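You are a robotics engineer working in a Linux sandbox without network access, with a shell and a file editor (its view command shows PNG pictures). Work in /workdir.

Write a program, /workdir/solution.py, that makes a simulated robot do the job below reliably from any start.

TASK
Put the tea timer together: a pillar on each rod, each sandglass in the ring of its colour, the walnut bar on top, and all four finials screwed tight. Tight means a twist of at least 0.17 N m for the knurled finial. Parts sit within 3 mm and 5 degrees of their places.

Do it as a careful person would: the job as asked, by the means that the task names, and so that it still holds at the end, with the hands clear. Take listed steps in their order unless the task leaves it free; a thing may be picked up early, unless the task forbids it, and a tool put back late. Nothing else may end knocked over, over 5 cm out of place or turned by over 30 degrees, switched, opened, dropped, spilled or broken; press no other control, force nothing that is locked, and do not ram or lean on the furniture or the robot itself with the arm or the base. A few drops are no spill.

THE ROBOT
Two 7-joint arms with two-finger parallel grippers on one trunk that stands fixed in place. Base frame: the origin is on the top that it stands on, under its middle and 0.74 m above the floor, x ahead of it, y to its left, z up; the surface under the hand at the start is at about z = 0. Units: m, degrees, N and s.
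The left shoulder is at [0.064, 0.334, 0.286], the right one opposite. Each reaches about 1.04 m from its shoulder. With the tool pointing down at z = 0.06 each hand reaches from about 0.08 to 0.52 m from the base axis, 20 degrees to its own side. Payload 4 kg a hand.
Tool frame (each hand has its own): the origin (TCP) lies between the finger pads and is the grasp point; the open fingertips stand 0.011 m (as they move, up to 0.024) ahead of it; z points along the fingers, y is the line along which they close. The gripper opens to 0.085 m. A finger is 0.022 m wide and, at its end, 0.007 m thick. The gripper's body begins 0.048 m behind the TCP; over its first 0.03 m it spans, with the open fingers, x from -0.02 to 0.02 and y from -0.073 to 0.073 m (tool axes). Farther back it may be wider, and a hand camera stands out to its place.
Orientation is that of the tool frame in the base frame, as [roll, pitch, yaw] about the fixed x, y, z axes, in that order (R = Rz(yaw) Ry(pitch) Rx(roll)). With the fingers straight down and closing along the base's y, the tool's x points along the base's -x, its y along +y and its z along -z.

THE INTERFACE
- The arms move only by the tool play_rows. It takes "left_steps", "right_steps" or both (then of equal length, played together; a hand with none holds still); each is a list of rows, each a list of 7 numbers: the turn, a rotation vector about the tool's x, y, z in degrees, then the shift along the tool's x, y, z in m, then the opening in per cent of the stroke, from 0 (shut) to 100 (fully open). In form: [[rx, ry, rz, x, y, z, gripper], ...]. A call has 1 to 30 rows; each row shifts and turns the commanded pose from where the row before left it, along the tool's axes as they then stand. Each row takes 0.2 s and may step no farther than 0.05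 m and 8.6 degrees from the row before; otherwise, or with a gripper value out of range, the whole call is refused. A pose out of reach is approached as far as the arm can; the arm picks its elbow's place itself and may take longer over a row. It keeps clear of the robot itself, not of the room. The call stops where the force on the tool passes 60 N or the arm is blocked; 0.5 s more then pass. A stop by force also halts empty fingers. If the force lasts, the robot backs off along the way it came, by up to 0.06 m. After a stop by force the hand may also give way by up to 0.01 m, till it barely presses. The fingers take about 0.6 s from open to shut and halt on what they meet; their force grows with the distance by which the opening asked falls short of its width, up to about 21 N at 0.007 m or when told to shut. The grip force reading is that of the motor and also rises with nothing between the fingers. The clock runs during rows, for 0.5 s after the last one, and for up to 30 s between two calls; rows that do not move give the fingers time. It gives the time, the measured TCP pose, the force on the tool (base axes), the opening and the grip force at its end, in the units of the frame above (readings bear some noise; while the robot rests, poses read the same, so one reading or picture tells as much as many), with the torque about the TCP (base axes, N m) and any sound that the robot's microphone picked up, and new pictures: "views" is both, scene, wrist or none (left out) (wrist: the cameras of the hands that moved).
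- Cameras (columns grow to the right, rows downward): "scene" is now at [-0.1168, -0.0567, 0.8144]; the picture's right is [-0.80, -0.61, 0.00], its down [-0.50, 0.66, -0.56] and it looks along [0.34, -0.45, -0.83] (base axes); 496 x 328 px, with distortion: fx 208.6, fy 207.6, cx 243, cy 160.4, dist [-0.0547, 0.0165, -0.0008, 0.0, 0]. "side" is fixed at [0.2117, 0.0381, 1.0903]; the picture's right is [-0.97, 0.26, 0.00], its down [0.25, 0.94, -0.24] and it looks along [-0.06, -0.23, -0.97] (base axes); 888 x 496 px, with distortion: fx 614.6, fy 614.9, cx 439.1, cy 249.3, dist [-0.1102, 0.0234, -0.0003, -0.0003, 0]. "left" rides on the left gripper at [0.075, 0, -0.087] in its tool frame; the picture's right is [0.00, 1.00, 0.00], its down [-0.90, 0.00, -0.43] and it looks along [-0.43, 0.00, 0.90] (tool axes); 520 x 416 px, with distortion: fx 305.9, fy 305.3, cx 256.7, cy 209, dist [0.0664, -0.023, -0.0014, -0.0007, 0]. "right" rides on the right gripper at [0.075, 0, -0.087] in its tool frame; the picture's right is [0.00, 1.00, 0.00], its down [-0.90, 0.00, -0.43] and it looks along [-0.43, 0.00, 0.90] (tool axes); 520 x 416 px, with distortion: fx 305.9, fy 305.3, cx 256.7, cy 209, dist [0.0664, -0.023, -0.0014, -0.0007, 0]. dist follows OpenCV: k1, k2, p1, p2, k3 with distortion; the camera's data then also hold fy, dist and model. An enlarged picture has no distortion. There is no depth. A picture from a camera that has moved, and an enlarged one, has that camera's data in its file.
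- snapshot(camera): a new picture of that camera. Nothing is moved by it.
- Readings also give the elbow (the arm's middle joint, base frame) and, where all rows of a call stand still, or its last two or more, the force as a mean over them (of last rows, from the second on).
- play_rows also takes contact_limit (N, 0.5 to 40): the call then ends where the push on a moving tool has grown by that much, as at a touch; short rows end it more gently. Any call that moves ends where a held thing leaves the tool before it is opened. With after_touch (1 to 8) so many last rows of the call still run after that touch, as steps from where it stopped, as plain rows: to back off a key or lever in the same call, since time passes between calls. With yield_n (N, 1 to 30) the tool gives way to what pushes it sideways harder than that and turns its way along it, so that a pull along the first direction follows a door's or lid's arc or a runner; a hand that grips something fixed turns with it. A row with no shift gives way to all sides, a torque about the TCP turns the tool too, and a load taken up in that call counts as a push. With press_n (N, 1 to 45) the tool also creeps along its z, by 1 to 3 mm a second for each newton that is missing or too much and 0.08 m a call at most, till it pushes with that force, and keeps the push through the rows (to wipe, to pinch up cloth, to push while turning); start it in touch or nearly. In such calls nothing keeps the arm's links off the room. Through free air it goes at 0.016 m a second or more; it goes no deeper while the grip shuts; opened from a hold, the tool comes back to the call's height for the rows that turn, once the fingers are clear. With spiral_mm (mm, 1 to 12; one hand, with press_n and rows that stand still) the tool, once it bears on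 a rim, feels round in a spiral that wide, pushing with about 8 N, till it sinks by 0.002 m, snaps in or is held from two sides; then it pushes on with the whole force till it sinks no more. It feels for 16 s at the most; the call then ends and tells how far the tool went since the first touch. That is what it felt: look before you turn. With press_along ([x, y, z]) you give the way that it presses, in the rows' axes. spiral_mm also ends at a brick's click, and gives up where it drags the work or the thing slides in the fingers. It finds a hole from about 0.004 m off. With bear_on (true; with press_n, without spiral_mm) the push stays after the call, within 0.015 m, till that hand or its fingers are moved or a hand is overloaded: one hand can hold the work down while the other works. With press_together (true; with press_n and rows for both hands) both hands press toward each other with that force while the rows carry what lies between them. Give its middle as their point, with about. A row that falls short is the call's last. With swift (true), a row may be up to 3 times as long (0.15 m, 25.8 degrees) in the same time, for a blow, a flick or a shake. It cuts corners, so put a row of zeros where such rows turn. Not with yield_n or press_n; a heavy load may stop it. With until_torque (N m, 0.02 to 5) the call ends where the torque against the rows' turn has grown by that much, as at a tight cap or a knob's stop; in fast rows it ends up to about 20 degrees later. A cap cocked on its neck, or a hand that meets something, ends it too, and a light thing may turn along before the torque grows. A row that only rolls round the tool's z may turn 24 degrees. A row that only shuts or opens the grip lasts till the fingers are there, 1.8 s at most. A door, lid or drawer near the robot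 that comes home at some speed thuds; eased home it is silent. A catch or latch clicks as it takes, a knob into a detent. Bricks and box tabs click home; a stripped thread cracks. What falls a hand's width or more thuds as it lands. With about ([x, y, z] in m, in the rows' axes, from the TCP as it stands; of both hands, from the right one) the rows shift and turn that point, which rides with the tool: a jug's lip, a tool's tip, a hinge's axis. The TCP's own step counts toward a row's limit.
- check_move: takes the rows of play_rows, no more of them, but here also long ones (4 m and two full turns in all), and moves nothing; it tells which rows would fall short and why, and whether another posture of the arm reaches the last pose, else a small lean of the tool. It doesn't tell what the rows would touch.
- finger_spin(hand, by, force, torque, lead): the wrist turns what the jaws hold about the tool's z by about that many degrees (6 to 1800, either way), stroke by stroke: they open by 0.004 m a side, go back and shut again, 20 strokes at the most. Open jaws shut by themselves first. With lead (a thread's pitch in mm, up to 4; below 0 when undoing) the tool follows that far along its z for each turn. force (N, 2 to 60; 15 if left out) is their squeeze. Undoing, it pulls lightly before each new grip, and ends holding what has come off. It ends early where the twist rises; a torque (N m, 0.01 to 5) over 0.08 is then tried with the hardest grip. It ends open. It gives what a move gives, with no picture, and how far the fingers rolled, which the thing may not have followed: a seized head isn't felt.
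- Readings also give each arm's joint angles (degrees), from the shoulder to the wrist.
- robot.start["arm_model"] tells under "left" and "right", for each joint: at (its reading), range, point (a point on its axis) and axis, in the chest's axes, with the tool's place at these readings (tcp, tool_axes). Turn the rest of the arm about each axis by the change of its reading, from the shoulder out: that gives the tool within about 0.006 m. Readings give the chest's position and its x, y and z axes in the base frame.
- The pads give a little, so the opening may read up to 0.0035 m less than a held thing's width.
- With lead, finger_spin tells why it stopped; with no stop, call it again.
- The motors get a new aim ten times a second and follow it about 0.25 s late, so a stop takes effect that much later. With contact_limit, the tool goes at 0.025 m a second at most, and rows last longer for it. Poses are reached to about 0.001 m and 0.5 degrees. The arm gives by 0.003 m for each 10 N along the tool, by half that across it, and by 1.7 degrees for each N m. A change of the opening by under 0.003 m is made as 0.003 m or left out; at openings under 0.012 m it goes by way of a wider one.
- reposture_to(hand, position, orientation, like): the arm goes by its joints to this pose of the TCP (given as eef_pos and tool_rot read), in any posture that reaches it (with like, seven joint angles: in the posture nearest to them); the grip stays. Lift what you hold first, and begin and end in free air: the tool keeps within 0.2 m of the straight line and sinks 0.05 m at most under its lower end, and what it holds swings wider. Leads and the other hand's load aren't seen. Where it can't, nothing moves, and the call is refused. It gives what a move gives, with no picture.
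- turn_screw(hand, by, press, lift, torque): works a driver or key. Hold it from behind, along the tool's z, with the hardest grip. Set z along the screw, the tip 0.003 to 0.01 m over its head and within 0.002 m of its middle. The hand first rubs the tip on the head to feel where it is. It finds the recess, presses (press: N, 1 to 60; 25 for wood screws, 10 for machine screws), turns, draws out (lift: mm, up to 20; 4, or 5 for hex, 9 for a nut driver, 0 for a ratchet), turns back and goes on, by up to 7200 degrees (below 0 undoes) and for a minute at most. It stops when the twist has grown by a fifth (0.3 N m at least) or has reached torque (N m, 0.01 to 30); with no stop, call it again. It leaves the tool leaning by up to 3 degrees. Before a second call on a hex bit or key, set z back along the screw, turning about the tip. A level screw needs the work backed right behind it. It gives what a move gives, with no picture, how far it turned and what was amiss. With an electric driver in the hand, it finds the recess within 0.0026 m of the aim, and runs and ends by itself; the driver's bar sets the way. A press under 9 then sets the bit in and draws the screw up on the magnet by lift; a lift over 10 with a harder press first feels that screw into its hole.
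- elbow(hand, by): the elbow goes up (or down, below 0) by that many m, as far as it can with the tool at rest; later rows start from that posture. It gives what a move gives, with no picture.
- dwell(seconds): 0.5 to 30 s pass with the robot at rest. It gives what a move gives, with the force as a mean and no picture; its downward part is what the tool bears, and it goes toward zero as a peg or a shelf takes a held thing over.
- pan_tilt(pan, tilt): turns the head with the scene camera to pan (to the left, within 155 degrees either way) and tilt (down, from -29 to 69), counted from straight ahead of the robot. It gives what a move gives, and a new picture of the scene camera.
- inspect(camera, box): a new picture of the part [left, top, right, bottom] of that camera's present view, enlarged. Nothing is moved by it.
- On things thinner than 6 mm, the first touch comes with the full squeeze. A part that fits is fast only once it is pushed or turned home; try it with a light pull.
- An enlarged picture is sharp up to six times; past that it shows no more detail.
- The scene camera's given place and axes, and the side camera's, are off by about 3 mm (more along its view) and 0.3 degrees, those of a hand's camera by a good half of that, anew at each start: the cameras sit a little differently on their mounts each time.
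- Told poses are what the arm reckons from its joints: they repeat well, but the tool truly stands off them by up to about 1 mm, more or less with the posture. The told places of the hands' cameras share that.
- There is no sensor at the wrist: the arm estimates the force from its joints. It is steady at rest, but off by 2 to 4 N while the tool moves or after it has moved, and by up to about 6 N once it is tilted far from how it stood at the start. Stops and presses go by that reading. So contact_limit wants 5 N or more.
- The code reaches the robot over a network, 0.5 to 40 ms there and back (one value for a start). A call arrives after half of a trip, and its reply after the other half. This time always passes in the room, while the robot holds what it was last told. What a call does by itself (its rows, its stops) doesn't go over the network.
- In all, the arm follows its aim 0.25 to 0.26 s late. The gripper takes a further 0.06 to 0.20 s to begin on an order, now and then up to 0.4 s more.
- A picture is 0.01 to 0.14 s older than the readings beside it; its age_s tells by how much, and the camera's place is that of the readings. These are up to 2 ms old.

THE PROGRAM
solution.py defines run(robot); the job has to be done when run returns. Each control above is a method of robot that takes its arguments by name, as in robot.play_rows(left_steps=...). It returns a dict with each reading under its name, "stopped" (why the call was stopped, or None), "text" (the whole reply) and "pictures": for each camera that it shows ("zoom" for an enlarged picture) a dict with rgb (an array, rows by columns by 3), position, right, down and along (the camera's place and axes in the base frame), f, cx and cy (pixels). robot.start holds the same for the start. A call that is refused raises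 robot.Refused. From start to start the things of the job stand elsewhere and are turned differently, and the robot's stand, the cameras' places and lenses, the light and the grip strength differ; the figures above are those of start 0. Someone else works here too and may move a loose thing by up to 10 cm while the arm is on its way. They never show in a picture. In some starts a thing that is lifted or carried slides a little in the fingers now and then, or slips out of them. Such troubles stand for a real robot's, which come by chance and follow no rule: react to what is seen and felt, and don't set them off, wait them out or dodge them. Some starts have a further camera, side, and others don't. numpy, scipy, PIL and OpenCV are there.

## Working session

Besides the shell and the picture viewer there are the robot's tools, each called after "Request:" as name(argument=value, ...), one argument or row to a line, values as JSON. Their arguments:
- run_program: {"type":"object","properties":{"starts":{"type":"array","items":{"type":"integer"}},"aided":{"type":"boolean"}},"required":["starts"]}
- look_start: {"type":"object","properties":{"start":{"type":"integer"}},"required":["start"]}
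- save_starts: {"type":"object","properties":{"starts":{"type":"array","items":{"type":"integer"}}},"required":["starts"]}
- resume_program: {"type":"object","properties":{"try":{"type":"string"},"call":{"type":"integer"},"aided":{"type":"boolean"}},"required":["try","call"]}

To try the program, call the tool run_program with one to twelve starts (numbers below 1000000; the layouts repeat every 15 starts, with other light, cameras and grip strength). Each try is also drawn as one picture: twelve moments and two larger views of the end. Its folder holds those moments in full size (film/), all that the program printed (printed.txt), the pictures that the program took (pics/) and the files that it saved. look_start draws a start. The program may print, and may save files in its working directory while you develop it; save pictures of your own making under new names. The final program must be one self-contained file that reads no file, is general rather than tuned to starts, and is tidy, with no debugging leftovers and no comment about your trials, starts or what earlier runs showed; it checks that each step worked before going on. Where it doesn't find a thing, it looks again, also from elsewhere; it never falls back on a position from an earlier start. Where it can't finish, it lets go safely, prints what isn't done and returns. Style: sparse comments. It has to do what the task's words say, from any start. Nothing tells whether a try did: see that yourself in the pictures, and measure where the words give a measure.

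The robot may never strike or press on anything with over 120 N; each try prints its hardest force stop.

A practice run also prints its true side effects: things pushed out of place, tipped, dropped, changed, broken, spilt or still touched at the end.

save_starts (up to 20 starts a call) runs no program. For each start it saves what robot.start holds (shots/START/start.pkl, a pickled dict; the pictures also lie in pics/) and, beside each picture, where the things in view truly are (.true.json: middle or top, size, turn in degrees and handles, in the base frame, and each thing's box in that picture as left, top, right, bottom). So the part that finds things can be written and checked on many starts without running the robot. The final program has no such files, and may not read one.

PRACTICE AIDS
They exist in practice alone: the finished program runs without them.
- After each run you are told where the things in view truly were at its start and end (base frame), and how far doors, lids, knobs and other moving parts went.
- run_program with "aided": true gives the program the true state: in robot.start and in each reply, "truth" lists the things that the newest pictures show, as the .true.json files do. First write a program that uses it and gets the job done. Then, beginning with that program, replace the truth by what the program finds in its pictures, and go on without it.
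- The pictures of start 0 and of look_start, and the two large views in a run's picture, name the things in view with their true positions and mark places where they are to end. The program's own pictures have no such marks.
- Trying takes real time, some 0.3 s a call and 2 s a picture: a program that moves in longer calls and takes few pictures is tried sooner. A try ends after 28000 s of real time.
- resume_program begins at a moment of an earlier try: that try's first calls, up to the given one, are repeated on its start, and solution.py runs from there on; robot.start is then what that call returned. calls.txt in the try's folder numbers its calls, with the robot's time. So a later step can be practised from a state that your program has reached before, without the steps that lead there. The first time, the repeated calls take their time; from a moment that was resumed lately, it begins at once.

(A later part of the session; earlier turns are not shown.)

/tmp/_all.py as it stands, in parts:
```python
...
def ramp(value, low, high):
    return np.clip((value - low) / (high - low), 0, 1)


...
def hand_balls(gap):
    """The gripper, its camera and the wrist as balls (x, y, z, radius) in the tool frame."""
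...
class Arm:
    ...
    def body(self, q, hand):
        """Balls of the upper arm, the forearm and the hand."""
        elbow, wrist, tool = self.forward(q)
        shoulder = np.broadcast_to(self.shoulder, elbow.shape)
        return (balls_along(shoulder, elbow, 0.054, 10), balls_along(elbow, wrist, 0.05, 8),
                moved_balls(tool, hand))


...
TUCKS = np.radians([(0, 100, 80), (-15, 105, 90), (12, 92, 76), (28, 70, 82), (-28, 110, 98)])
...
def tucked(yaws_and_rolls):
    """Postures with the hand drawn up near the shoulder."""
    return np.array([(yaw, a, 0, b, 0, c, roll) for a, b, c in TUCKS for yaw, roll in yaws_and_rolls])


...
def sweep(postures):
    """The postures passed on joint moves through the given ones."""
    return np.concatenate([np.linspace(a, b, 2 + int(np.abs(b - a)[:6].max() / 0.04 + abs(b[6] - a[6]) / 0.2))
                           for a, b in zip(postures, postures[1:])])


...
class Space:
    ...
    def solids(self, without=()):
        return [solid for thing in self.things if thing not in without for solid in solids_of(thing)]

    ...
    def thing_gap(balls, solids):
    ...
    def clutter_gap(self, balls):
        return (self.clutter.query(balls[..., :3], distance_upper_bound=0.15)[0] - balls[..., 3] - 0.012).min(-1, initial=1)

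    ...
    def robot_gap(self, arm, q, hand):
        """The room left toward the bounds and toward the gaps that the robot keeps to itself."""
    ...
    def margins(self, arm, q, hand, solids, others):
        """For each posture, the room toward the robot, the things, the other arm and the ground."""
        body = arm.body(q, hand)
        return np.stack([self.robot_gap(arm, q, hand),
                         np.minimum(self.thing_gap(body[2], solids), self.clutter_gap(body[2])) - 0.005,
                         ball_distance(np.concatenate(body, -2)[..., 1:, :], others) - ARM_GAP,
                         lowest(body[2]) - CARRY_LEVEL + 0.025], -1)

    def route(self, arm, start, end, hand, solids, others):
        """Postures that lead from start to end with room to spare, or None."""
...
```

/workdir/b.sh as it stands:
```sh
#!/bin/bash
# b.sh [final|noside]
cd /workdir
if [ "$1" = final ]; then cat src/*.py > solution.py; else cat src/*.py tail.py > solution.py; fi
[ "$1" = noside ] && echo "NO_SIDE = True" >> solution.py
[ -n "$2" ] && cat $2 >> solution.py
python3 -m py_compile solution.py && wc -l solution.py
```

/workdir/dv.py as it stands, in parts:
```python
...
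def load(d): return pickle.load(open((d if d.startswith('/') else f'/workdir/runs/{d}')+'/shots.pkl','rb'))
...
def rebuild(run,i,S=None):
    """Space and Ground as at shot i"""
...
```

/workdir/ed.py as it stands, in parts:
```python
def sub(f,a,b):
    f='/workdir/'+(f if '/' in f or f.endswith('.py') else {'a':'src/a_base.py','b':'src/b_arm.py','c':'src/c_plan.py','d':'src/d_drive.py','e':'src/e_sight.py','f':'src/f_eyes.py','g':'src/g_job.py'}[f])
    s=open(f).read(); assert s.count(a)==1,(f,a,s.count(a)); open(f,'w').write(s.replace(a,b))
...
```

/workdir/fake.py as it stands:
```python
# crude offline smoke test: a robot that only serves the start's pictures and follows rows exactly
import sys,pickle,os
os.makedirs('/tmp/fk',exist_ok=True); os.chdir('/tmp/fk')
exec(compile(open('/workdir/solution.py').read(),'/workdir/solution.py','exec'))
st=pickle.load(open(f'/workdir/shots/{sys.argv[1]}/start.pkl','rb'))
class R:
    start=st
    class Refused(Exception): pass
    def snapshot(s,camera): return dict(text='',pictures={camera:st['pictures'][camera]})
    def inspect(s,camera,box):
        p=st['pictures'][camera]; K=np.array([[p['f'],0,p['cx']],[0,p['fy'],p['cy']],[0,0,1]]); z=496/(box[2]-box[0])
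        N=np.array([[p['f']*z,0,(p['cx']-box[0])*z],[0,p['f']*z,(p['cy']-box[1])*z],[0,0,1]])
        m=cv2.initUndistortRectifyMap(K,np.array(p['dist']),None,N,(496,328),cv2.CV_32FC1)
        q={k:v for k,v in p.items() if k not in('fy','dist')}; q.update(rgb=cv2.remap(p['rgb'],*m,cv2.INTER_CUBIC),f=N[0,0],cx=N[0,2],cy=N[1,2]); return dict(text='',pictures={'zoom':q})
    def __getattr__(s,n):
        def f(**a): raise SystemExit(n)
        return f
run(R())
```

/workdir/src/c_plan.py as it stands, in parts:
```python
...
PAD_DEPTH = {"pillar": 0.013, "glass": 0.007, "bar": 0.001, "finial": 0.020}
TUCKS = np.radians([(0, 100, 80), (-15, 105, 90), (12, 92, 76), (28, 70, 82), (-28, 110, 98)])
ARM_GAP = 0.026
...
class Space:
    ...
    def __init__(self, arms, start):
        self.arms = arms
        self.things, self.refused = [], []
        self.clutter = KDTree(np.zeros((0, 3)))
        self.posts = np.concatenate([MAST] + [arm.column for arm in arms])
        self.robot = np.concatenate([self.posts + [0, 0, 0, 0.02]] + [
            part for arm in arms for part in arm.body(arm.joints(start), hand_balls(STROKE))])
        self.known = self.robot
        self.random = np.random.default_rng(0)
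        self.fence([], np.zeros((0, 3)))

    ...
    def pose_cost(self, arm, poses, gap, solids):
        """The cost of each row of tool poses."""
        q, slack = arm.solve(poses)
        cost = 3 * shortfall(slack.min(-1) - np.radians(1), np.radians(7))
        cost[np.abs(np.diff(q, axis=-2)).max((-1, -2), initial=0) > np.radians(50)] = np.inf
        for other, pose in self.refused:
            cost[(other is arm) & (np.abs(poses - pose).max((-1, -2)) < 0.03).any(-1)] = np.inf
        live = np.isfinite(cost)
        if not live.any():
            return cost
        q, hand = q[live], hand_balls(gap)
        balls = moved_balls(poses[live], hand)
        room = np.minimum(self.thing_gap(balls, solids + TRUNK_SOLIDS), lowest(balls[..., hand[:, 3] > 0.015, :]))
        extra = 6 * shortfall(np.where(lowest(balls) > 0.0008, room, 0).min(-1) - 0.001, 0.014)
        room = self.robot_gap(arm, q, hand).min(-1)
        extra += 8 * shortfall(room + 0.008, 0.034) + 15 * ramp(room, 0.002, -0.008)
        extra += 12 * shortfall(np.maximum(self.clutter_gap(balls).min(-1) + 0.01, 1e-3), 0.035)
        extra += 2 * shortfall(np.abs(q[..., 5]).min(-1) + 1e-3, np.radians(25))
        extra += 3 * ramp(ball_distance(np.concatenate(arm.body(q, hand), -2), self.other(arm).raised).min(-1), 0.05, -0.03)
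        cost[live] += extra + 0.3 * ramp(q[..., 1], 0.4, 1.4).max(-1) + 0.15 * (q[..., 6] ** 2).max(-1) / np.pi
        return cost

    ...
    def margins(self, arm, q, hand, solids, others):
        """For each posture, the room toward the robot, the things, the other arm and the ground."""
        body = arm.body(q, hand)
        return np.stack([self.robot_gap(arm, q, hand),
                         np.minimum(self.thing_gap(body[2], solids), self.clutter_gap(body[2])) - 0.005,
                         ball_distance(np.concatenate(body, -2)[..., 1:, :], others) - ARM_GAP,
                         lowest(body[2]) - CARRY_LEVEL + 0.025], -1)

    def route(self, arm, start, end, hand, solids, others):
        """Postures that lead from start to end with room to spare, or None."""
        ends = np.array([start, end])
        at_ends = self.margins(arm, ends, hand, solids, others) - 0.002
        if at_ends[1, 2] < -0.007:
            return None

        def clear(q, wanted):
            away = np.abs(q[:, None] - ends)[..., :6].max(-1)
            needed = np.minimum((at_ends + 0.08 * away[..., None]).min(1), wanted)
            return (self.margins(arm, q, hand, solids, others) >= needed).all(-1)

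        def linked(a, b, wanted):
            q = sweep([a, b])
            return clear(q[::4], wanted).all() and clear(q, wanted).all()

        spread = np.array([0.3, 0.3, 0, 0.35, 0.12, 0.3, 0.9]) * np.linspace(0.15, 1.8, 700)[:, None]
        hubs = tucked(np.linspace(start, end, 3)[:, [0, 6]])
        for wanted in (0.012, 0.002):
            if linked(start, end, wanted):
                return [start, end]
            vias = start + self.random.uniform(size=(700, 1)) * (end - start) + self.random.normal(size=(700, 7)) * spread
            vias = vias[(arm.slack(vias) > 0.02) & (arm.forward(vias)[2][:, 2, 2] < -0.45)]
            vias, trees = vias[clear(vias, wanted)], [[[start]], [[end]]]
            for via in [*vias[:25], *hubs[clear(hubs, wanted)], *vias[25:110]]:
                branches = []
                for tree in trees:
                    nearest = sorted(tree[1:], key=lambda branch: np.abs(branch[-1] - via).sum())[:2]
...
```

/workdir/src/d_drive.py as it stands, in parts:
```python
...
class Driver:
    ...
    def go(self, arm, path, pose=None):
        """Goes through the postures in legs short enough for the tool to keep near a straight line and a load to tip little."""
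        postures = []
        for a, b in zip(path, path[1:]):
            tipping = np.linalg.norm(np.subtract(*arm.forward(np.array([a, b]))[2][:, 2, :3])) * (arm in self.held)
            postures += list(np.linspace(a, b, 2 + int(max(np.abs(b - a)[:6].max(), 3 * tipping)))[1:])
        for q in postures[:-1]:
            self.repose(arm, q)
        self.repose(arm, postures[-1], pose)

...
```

```bash
cd /workdir && cat ed.py && python3 - <<'E'
from ed import *
sub('c',"""        self.things, self.refused = [], []
""","""        self.things, self.refused = [], []
        self.trodden = {arm: [] for arm in arms}
""")
sub('c',"""        hubs = tucked(np.linspace(start, end, 3)[:, [0, 6]])
""","""        hubs = np.array([*self.trodden[arm][:-9:-1], *tucked(np.linspace(start, end, 3)[:, [0, 6]])])
""")
sub('d',"""        postures = []
        for a, b in zip(path, path[1:]):
""","""        postures = []
        self.space.trodden[arm] += path[:-1]
        for a, b in zip(path, path[1:]):
""")
E
cat > t21.py <<'E'
from dv import *
S=load('019_start22'); sp,g=rebuild('019_start22',62,S); L,R=sp.arms
a=np.radians([141.2,-1.4,-9.7,128.7,24.7,45.2,102.8])*L.signs; b=np.array([-1.2115,0.2881,0,1.7558,0,1.0976,-0.0334]); o=np.concatenate(R.body(np.radians([-50.0,-15.1,0.3,105.1,0.0,89.9,1.0])*R.signs,hand_balls(.03)))
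for x,y in ((b,a),(a,b)):
    t0=time.time(); r=sp.route(L,x,y,hand_balls(.028),sp.solids(),o); print(r and np.degrees(r).round(0),time.time()-t0); sp.trodden[L]+=(r or [])[:-1]
E
./b.sh dev && python3 t21.py; timeout 500 python3 fake.py 0 | tail -5
```

```text
def sub(f,a,b):
    f='/workdir/'+(f if '/' in f or f.endswith('.py') else {'a':'src/a_base.py','b':'src/b_arm.py','c':'src/c_plan.py','d':'src/d_drive.py','e':'src/e_sight.py','f':'src/f_eyes.py','g':'src/g_job.py'}[f])
    s=open(f).read(); assert s.count(a)==1,(f,a,s.count(a)); open(f,'w').write(s.replace(a,b))
def span(f,a,b,new):
    """replace from the start of a up to (not including) b"""
    f='/workdir/'+(f if '/' in f or f.endswith('.py') else {'a':'src/a_base.py','b':'src/b_arm.py','c':'src/c_plan.py','d':'src/d_drive.py','e':'src/e_sight.py','f':'src/f_eyes.py','g':'src/g_job.py'}[f])
    s=open(f).read(); assert s.count(a)==1,(f,a,s.count(a)); i=s.index(a); j=s.index(b,i+1) if b else len(s); open(f,'w').write(s[:i]+new+s[j:])
2197 solution.py
None 0.9227092266082764
None 0.9120478630065918
calls 13 cpu 13 
reposture_to
```

```bash
cd /workdir && cat fake.py && cat >> t21.py <<'E'
hand=hand_balls(.028)
print('limits',np.degrees(L.limits).round())
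for shape in list(np.degrees(TUCKS))+[(-5,125,60),(-10,125,50),(-20,130,55),(0,135,30),(-10,135,35)]:
    q=np.radians([(y,shape[0],0,shape[1],0,shape[2],100) for y in range(150,-80,-15)])
    m=sp.margins(L,q,hand,sp.solids(),o)
    print(np.round(shape), (m.min(-1)*1e3).round().astype(int), m.argmin(-1))
print(sp.margins(L,np.array([a,b]),hand,sp.solids(),o), L.signs)
E
python3 t21.py
```

```text
# crude offline smoke test: a robot that only serves the start's pictures and follows rows exactly
import sys,pickle,os
os.makedirs('/tmp/fk',exist_ok=True); os.chdir('/tmp/fk')
exec(compile(open('/workdir/solution.py').read(),'/workdir/solution.py','exec'))
st=pickle.load(open(f'/workdir/shots/{sys.argv[1]}/start.pkl','rb'))
class R:
    start=st
    class Refused(Exception): pass
    def snapshot(s,camera): return dict(text='',pictures={camera:st['pictures'][camera]})
    def inspect(s,camera,box):
        p=st['pictures'][camera]; K=np.array([[p['f'],0,p['cx']],[0,p['fy'],p['cy']],[0,0,1]]); z=496/(box[2]-box[0])
        N=np.array([[p['f']*z,0,(p['cx']-box[0])*z],[0,p['f']*z,(p['cy']-box[1])*z],[0,0,1]])
        m=cv2.initUndistortRectifyMap(K,np.array(p['dist']),None,N,(496,328),cv2.CV_32FC1)
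        q={k:v for k,v in p.items() if k not in('fy','dist')}; q.update(rgb=cv2.remap(p['rgb'],*m,cv2.INTER_CUBIC),f=N[0,0],cx=N[0,2],cy=N[1,2]); return dict(text='',pictures={'zoom':q})
    def __getattr__(s,n):
        def f(**a): raise SystemExit(n)
        return f
run(R())
None 0.9898505210876465
None 0.9971261024475098
limits [[-175.  175.]
 [-126.  126.]
 [-175.  175.]
 [   2.  145.]
 [-175.  175.]
 [-117.  117.]
 [-175.  175.]]
[  0. 100.  80.] [  37  -39 -105 -158 -199 -238 -254 -246 -218 -182 -128  -61   13   67   67   67] [0 0 0 0 0 0 0 0 0 0 0 0 0 0 0 0]
[-15. 105.  90.] [  30  -18  -59  -90 -112 -139 -150 -144 -121  -92  -54   -9   40   46   19   -4] [0 0 0 0 0 0 0 0 0 0 0 0 0 0 0 0]
[12. 92. 76.] [  43  -55 -142 -213 -268 -316 -337 -327 -298 -254 -187 -103   -8   71   76   80] [0 0 0 0 0 0 0 0 0 0 0 0 0 0 0 0]
[28. 70. 82.] [  50  -78 -193 -290 -364 -426 -453 -441 -411 -354 -269 -161  -38   76   87   49] [0 0 0 0 0 0 0 0 0 0 0 0 0 0 0 2]
[-28. 110.  98.] [ 24   0 -19 -29 -36 -52 -58 -54 -39 -18   8  35  60  29 -20 -63] [0 0 0 0 0 0 0 0 0 0 0 0 0 0 0 0]
[ -5 125  60] [  32  -24  -73 -110 -137 -168 -180 -173 -148 -118  -76  -24   32   60   51   43] [0 0 0 0 0 0 0 0 0 0 0 0 0 0 0 0]
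[-10 125  50] [  34  -30  -87 -131 -169 -203 -218 -210 -183 -149  -97  -35   34   53   35   19] [0 0 0 0 0 0 0 0 0 0 0 0 0 0 0 0]
[-20 130  55] [  30  -19  -60  -91 -118 -146 -157 -151 -127  -97  -54   -5   49   39    4  -27] [0 0 0 0 0 0 0 0 0 0 0 0 0 0 0 0]
[  0 135  30] [  24  -32  -91 -137 -177 -213 -228 -220 -193 -158 -105  -40   24   24   24   24] [3 0 0 0 0 0 0 0 0 0 0 0 3 3 3 3]
[-10 135  35] [  34  -29  -83 -124 -162 -196 -209 -202 -175 -142  -91  -30   37   53   35   19] [0 0 0 0 0 0 0 0 0 0 0 0 0 0 0 0]
[[ 0.0576 -0.0032  0.366   0.0669]
 [ 0.0829  0.1752  0.1626  0.0792]] [-1.  1.  1.  1.  1.  1.  1.]
```

```bash
cd /workdir && sed -i 's/range(150,-80,-15)/range(-150,-59,10)/' t21.py && cat >> t21.py <<'E'
for shape in [(-28,110,98),(-15,105,90),(-15,120,70),(-20,120,75),(-25,120,75)]:
  for roll in (-90,0,45,90,135):
    q=np.radians([(y,shape[0],0,shape[1],0,shape[2],roll) for y in range(-150,-59,10)])
    m=sp.margins(L,q,hand,sp.solids(),o)
    print(np.round(shape),roll, (m.min(-1)*1e3).round().astype(int), m.argmin(-1))
E
python3 t21.py
```

```text
None 0.9264304637908936
None 0.8906877040863037
limits [[-175.  175.]
 [-126.  126.]
 [-175.  175.]
 [   2.  145.]
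 [-175.  175.]
 [-117.  117.]
 [-175.  175.]]
[  0. 100.  80.] [ 67  46  11 -19 -45  -5  12  58  67  67] [1 0 0 0 0 0 0 0 0 0]
[-15. 105.  90.] [-30 -37 -41 -41 -38 -32 -23 -11   3  19] [0 0 0 0 0 0 0 0 0 0]
[12. 92. 76.] [ 24  39  -9 -66 -45 -27  15  74  79  76] [0 0 0 0 0 0 0 0 0 0]
[28. 70. 82.] [-92 -72 -36 -69 -21 -36 -27  23  79  87] [0 0 0 0 0 2 2 2 2 0]
[-28. 110.  98.] [-110 -122 -129 -130 -124 -113  -97  -75  -49  -20] [0 0 0 0 0 0 0 0 0 0]
[ -5 125  60] [-16 -15  -8  11  17  22  37  41  46  51] [1 1 1 1 0 0 0 0 0 0]
[-10 125  50] [ -9 -11  -5  -5 -19   1   7  15  24  35] [1 1 0 0 0 0 0 0 0 0]
[-20 130  55] [-62 -71 -76 -76 -72 -64 -52 -37 -18   4] [0 0 0 0 0 0 0 0 0 0]
[  0 135  30] [-26 -20 -15  -2 -21 -18  11  24  24  24] [1 1 1 1 0 0 0 3 3 3]
[-10 135  35] [-16 -20  -5  -5  -9  -3   7  15  24  35] [1 1 0 0 0 0 0 0 0 0]
[[ 0.0576 -0.0032  0.366   0.0669]
 [ 0.0829  0.1752  0.1626  0.0792]] [-1.  1.  1.  1.  1.  1.  1.]
[-28 110  98] -90 [-110 -122 -129 -130 -124 -113  -97  -75  -49  -20] [0 0 0 0 0 0 0 0 0 0]
[-28 110  98] 0 [-110 -122 -129 -130 -124 -113  -97  -75  -49  -20] [0 0 0 0 0 0 0 0 0 0]
[-28 110  98] 45 [-110 -122 -129 -130 -124 -113  -97  -75  -49  -20] [0 0 0 0 0 0 0 0 0 0]
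[-28 110  98] 90 [-110 -122 -129 -130 -124 -113  -97  -75  -49  -20] [0 0 0 0 0 0 0 0 0 0]
[-28 110  98] 135 [-110 -122 -129 -130 -124 -113  -97  -75  -49  -20] [0 0 0 0 0 0 0 0 0 0]
[-15 105  90] -90 [-30 -37 -41 -41 -38 -32 -23 -11   3  19] [0 0 0 0 0 0 0 0 0 0]
[-15 105  90] 0 [-30 -37 -41 -41 -38 -32 -23 -11   3  19] [0 0 0 0 0 0 0 0 0 0]
[-15 105  90] 45 [-30 -37 -41 -41 -38 -32 -23 -11   3  19] [0 0 0 0 0 0 0 0 0 0]
[-15 105  90] 90 [-30 -37 -41 -41 -38 -32 -23 -11   3  19] [0 0 0 0 0 0 0 0 0 0]
[-15 105  90] 135 [-30 -37 -41 -41 -38 -32 -23 -11   3  19] [0 0 0 0 0 0 0 0 0 0]
[-15 120  70] -90 [-30 -37 -41 -41 -38 -32 -23 -11   3  19] [0 0 0 0 0 0 0 0 0 0]
[-15 120  70] 0 [-30 -37 -41 -41 -38 -32 -23 -11   3  19] [0 0 0 0 0 0 0 0 0 0]
[-15 120  70] 45 [-30 -37 -41 -41 -38 -32 -23 -11   3  19] [0 0 0 0 0 0 0 0 0 0]
[-15 120  70] 90 [-30 -37 -41 -41 -38 -32 -23 -11   3  19] [0 0 0 0 0 0 0 0 0 0]
[-15 120  70] 135 [-30 -37 -41 -41 -38 -32 -23 -11   3  19] [0 0 0 0 0 0 0 0 0 0]
[-20 120  75] -90 [-62 -71 -76 -76 -72 -64 -52 -37 -18   4] [0 0 0 0 0 0 0 0 0 0]
[-20 120  75] 0 [-62 -71 -76 -76 -72 -64 -52 -37 -18   4] [0 0 0 0 0 0 0 0 0 0]
[-20 120  75] 45 [-62 -71 -76 -76 -72 -64 -52 -37 -18   4] [0 0 0 0 0 0 0 0 0 0]
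[-20 120  75] 90 [-62 -71 -76 -76 -72 -64 -52 -37 -18   4] [0 0 0 0 0 0 0 0 0 0]
[-20 120  75] 135 [-62 -71 -76 -76 -72 -64 -52 -37 -18   4] [0 0 0 0 0 0 0 0 0 0]
[-25 120  75] -90 [ -92 -103 -109 -110 -105  -95  -80  -61  -38  -11] [0 0 0 0 0 0 0 0 0 0]
[-25 120  75] 0 [ -92 -103 -109 -110 -105  -95  -80  -61  -38  -11] [0 0 0 0 0 0 0 0 0 0]
[-25 120  75] 45 [ -92 -103 -109 -110 -105  -95  -80  -61  -38  -11] [0 0 0 0 0 0 0 0 0 0]
[-25 120  75] 90 [ -92 -103 -109 -110 -105  -95  -80  -61  -38  -11] [0 0 0 0 0 0 0 0 0 0]
[-25 120  75] 135 [ -92 -103 -109 -110 -105  -95  -80  -61  -38  -11] [0 0 0 0 0 0 0 0 0 0]
```

```bash
cd /workdir && python3 - <<'E'
from ed import *
sub('c',"[(0, 100, 80), (-15, 105, 90),","[(0, 100, 80), (-6, 118, 68), (-15, 105, 90),")
E
./b.sh dev && python3 t21.py | head -22
```

```text
2197 solution.py
None 0.9564869403839111
None 0.9345033168792725
limits [[-175.  175.]
 [-126.  126.]
 [-175.  175.]
 [   2.  145.]
 [-175.  175.]
 [-117.  117.]
 [-175.  175.]]
[  0. 100.  80.] [ 67  46  11 -19 -45  -5  12  58  67  67] [1 0 0 0 0 0 0 0 0 0]
[ -6. 118.  68.] [ 6  5 18 24  6 20 31 36 41 48] [1 1 1 0 0 0 0 0 0 0]
[-15. 105.  90.] [-30 -37 -41 -41 -38 -32 -23 -11   3  19] [0 0 0 0 0 0 0 0 0 0]
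[12. 92. 76.] [ 24  39  -9 -66 -45 -27  15  74  79  76] [0 0 0 0 0 0 0 0 0 0]
[28. 70. 82.] [-92 -72 -36 -69 -21 -36 -27  23  79  87] [0 0 0 0 0 2 2 2 2 0]
[-28. 110.  98.] [-110 -122 -129 -130 -124 -113  -97  -75  -49  -20] [0 0 0 0 0 0 0 0 0 0]
[ -5 125  60] [-16 -15  -8  11  17  22  37  41  46  51] [1 1 1 1 0 0 0 0 0 0]
[-10 125  50] [ -9 -11  -5  -5 -19   1   7  15  24  35] [1 1 0 0 0 0 0 0 0 0]
[-20 130  55] [-62 -71 -76 -76 -72 -64 -52 -37 -18   4] [0 0 0 0 0 0 0 0 0 0]
[  0 135  30] [-26 -20 -15  -2 -21 -18  11  24  24  24] [1 1 1 1 0 0 0 3 3 3]
[-10 135  35] [-16 -20  -5  -5  -9  -3   7  15  24  35] [1 1 0 0 0 0 0 0 0 0]
[[ 0.0576 -0.0032  0.366   0.0669]
 [ 0.0829  0.1752  0.1626  0.0792]] [-1.  1.  1.  1.  1.  1.  1.]
```

```bash
cd /workdir && python3 - <<'E'
from ed import *
sub('c','''the room toward the robot, the things, the other arm and the ground."""''','''the room toward the robot, the things, the clutter, the other arm and the ground."""''')
sub('c',"""        return np.stack([self.robot_gap(arm, q, hand),
                         np.minimum(self.thing_gap(body[2], solids), self.clutter_gap(body[2])) - 0.005,
""","""        return np.stack([self.robot_gap(arm, q, hand), self.thing_gap(body[2], solids) - 0.005, self.clutter_gap(body[2]),
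""")
sub('c',"""        cost[live] += extra + 0.3""","""        extra += 8 * ramp(-np.sign(arm.shoulder[1]) * q[..., 0], 1.7, 2.0).max(-1)
        cost[live] += extra + 0.3""")
E
./b.sh dev && python3 t21.py | head -12
```

```text
2197 solution.py
None 0.9827864170074463
None 0.9581892490386963
limits [[-175.  175.]
 [-126.  126.]
 [-175.  175.]
 [   2.  145.]
 [-175.  175.]
 [-117.  117.]
 [-175.  175.]]
[  0. 100.  80.] [ 67  46  11 -19 -45  -5  12  58  67  67] [0 0 0 0 0 0 0 0 0 0]
[ -6. 118.  68.] [11 10 23 24  6 20 31 36 41 48] [2 2 2 0 0 0 0 0 0 0]
[-15. 105.  90.] [-30 -37 -41 -41 -38 -32 -23 -11   3  19] [0 0 0 0 0 0 0 0 0 0]
```

```bash
cd /workdir && python3 - <<'E'
from ed import *
sub('c',"if at_ends[1, 2] < -0.007:","if at_ends[1, 3] < -0.007:")
E
./b.sh dev && head -4 t21.py > t21b.py && cat >> t21b.py <<'E'
h1=tucked([a[[0,6]]])[1]; h2=tucked([b[[0,6]]])[1]
for x,y in ((a,h1),(h1,h2),(h2,b)):
    m=sp.margins(L,sweep([x,y]),hand_balls(.028),sp.solids(),o); print((m.T*1e3).round().astype(int)[:,::2])
E
python3 t21b.py
```

```text
2197 solution.py  File "/workdir/t21b.py", line 5
    h1=tucked([a[[0,6]]])[1]; h2=tucked([b[[0,6]]])[1]
    ^^
IndentationError: expected an indented block after 'for' statement on line 4
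```

```bash
cd /workdir && sed -i 4d t21b.py && python3 t21b.py
```

```text
[[ 58  52  46  40  34  28]
 [995 995 995 995 995 995]
 [  2  -5 -12 -13  -8   4]
 [366 366 359 348 337 326]
 [ 67  74  82  91 101 113]]
[[  25   25   24   24   24   23   20   11   10   17    6  -10  -15   -4   15   31   33   35   37   39   41]
 [ 995  995  995  995  995  995  995  995  995  995  995  995  995  995  995  995  995  995  995  995  995]
 [   8   12   14   21   27   30   34   41   49   59   67   76   86   96  107  119 1000 1000 1000 1000 1000]
 [ 321  308  295  283  271  261  251  242  235  228  223  219  217  217  214  210  208  210  217  229  244]
 [ 120  120  120  120  120  120  120  120  120  120  120  120  120  120  120  120  120  120  120  120  120]]
[[  42   61   70   75   79   83]
 [ 995  995  995  995  995  995]
 [1000 1000 1000 1000 1000 1000]
 [ 253  232  212  194  178  163]
 [ 120  117  111  103   92   79]]
```

```bash
cd /workdir && python3 - <<'E'
from ed import *
sub('c',"        for wanted in (0.012, 0.002):\n","        for wanted in (0.012, 0.002, np.array([0.002, 0.002, -0.02, 0.002, 0.002])):\n")
E
./b.sh dev && head -5 t21.py > t21c.py && python3 t21c.py
```

```text
2197 solution.py
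[[ -69.   17.    0.  101.    0.   63.   -2.]
 [ -64.   10.   -0.  112.   -1.   75.    2.]
 [-104.    4.   -4.  128.    8.   65.   50.]
 [-141.   -1.  -10.  129.   25.   45.  103.]] 1.8935348987579346
[[-141.   -1.  -10.  129.   25.   45.  103.]
 [-104.    4.   -4.  128.    8.   65.   50.]
 [ -64.   10.   -0.  112.   -1.   75.    2.]
 [ -69.   17.    0.  101.    0.   63.   -2.]] 1.187065601348877
```

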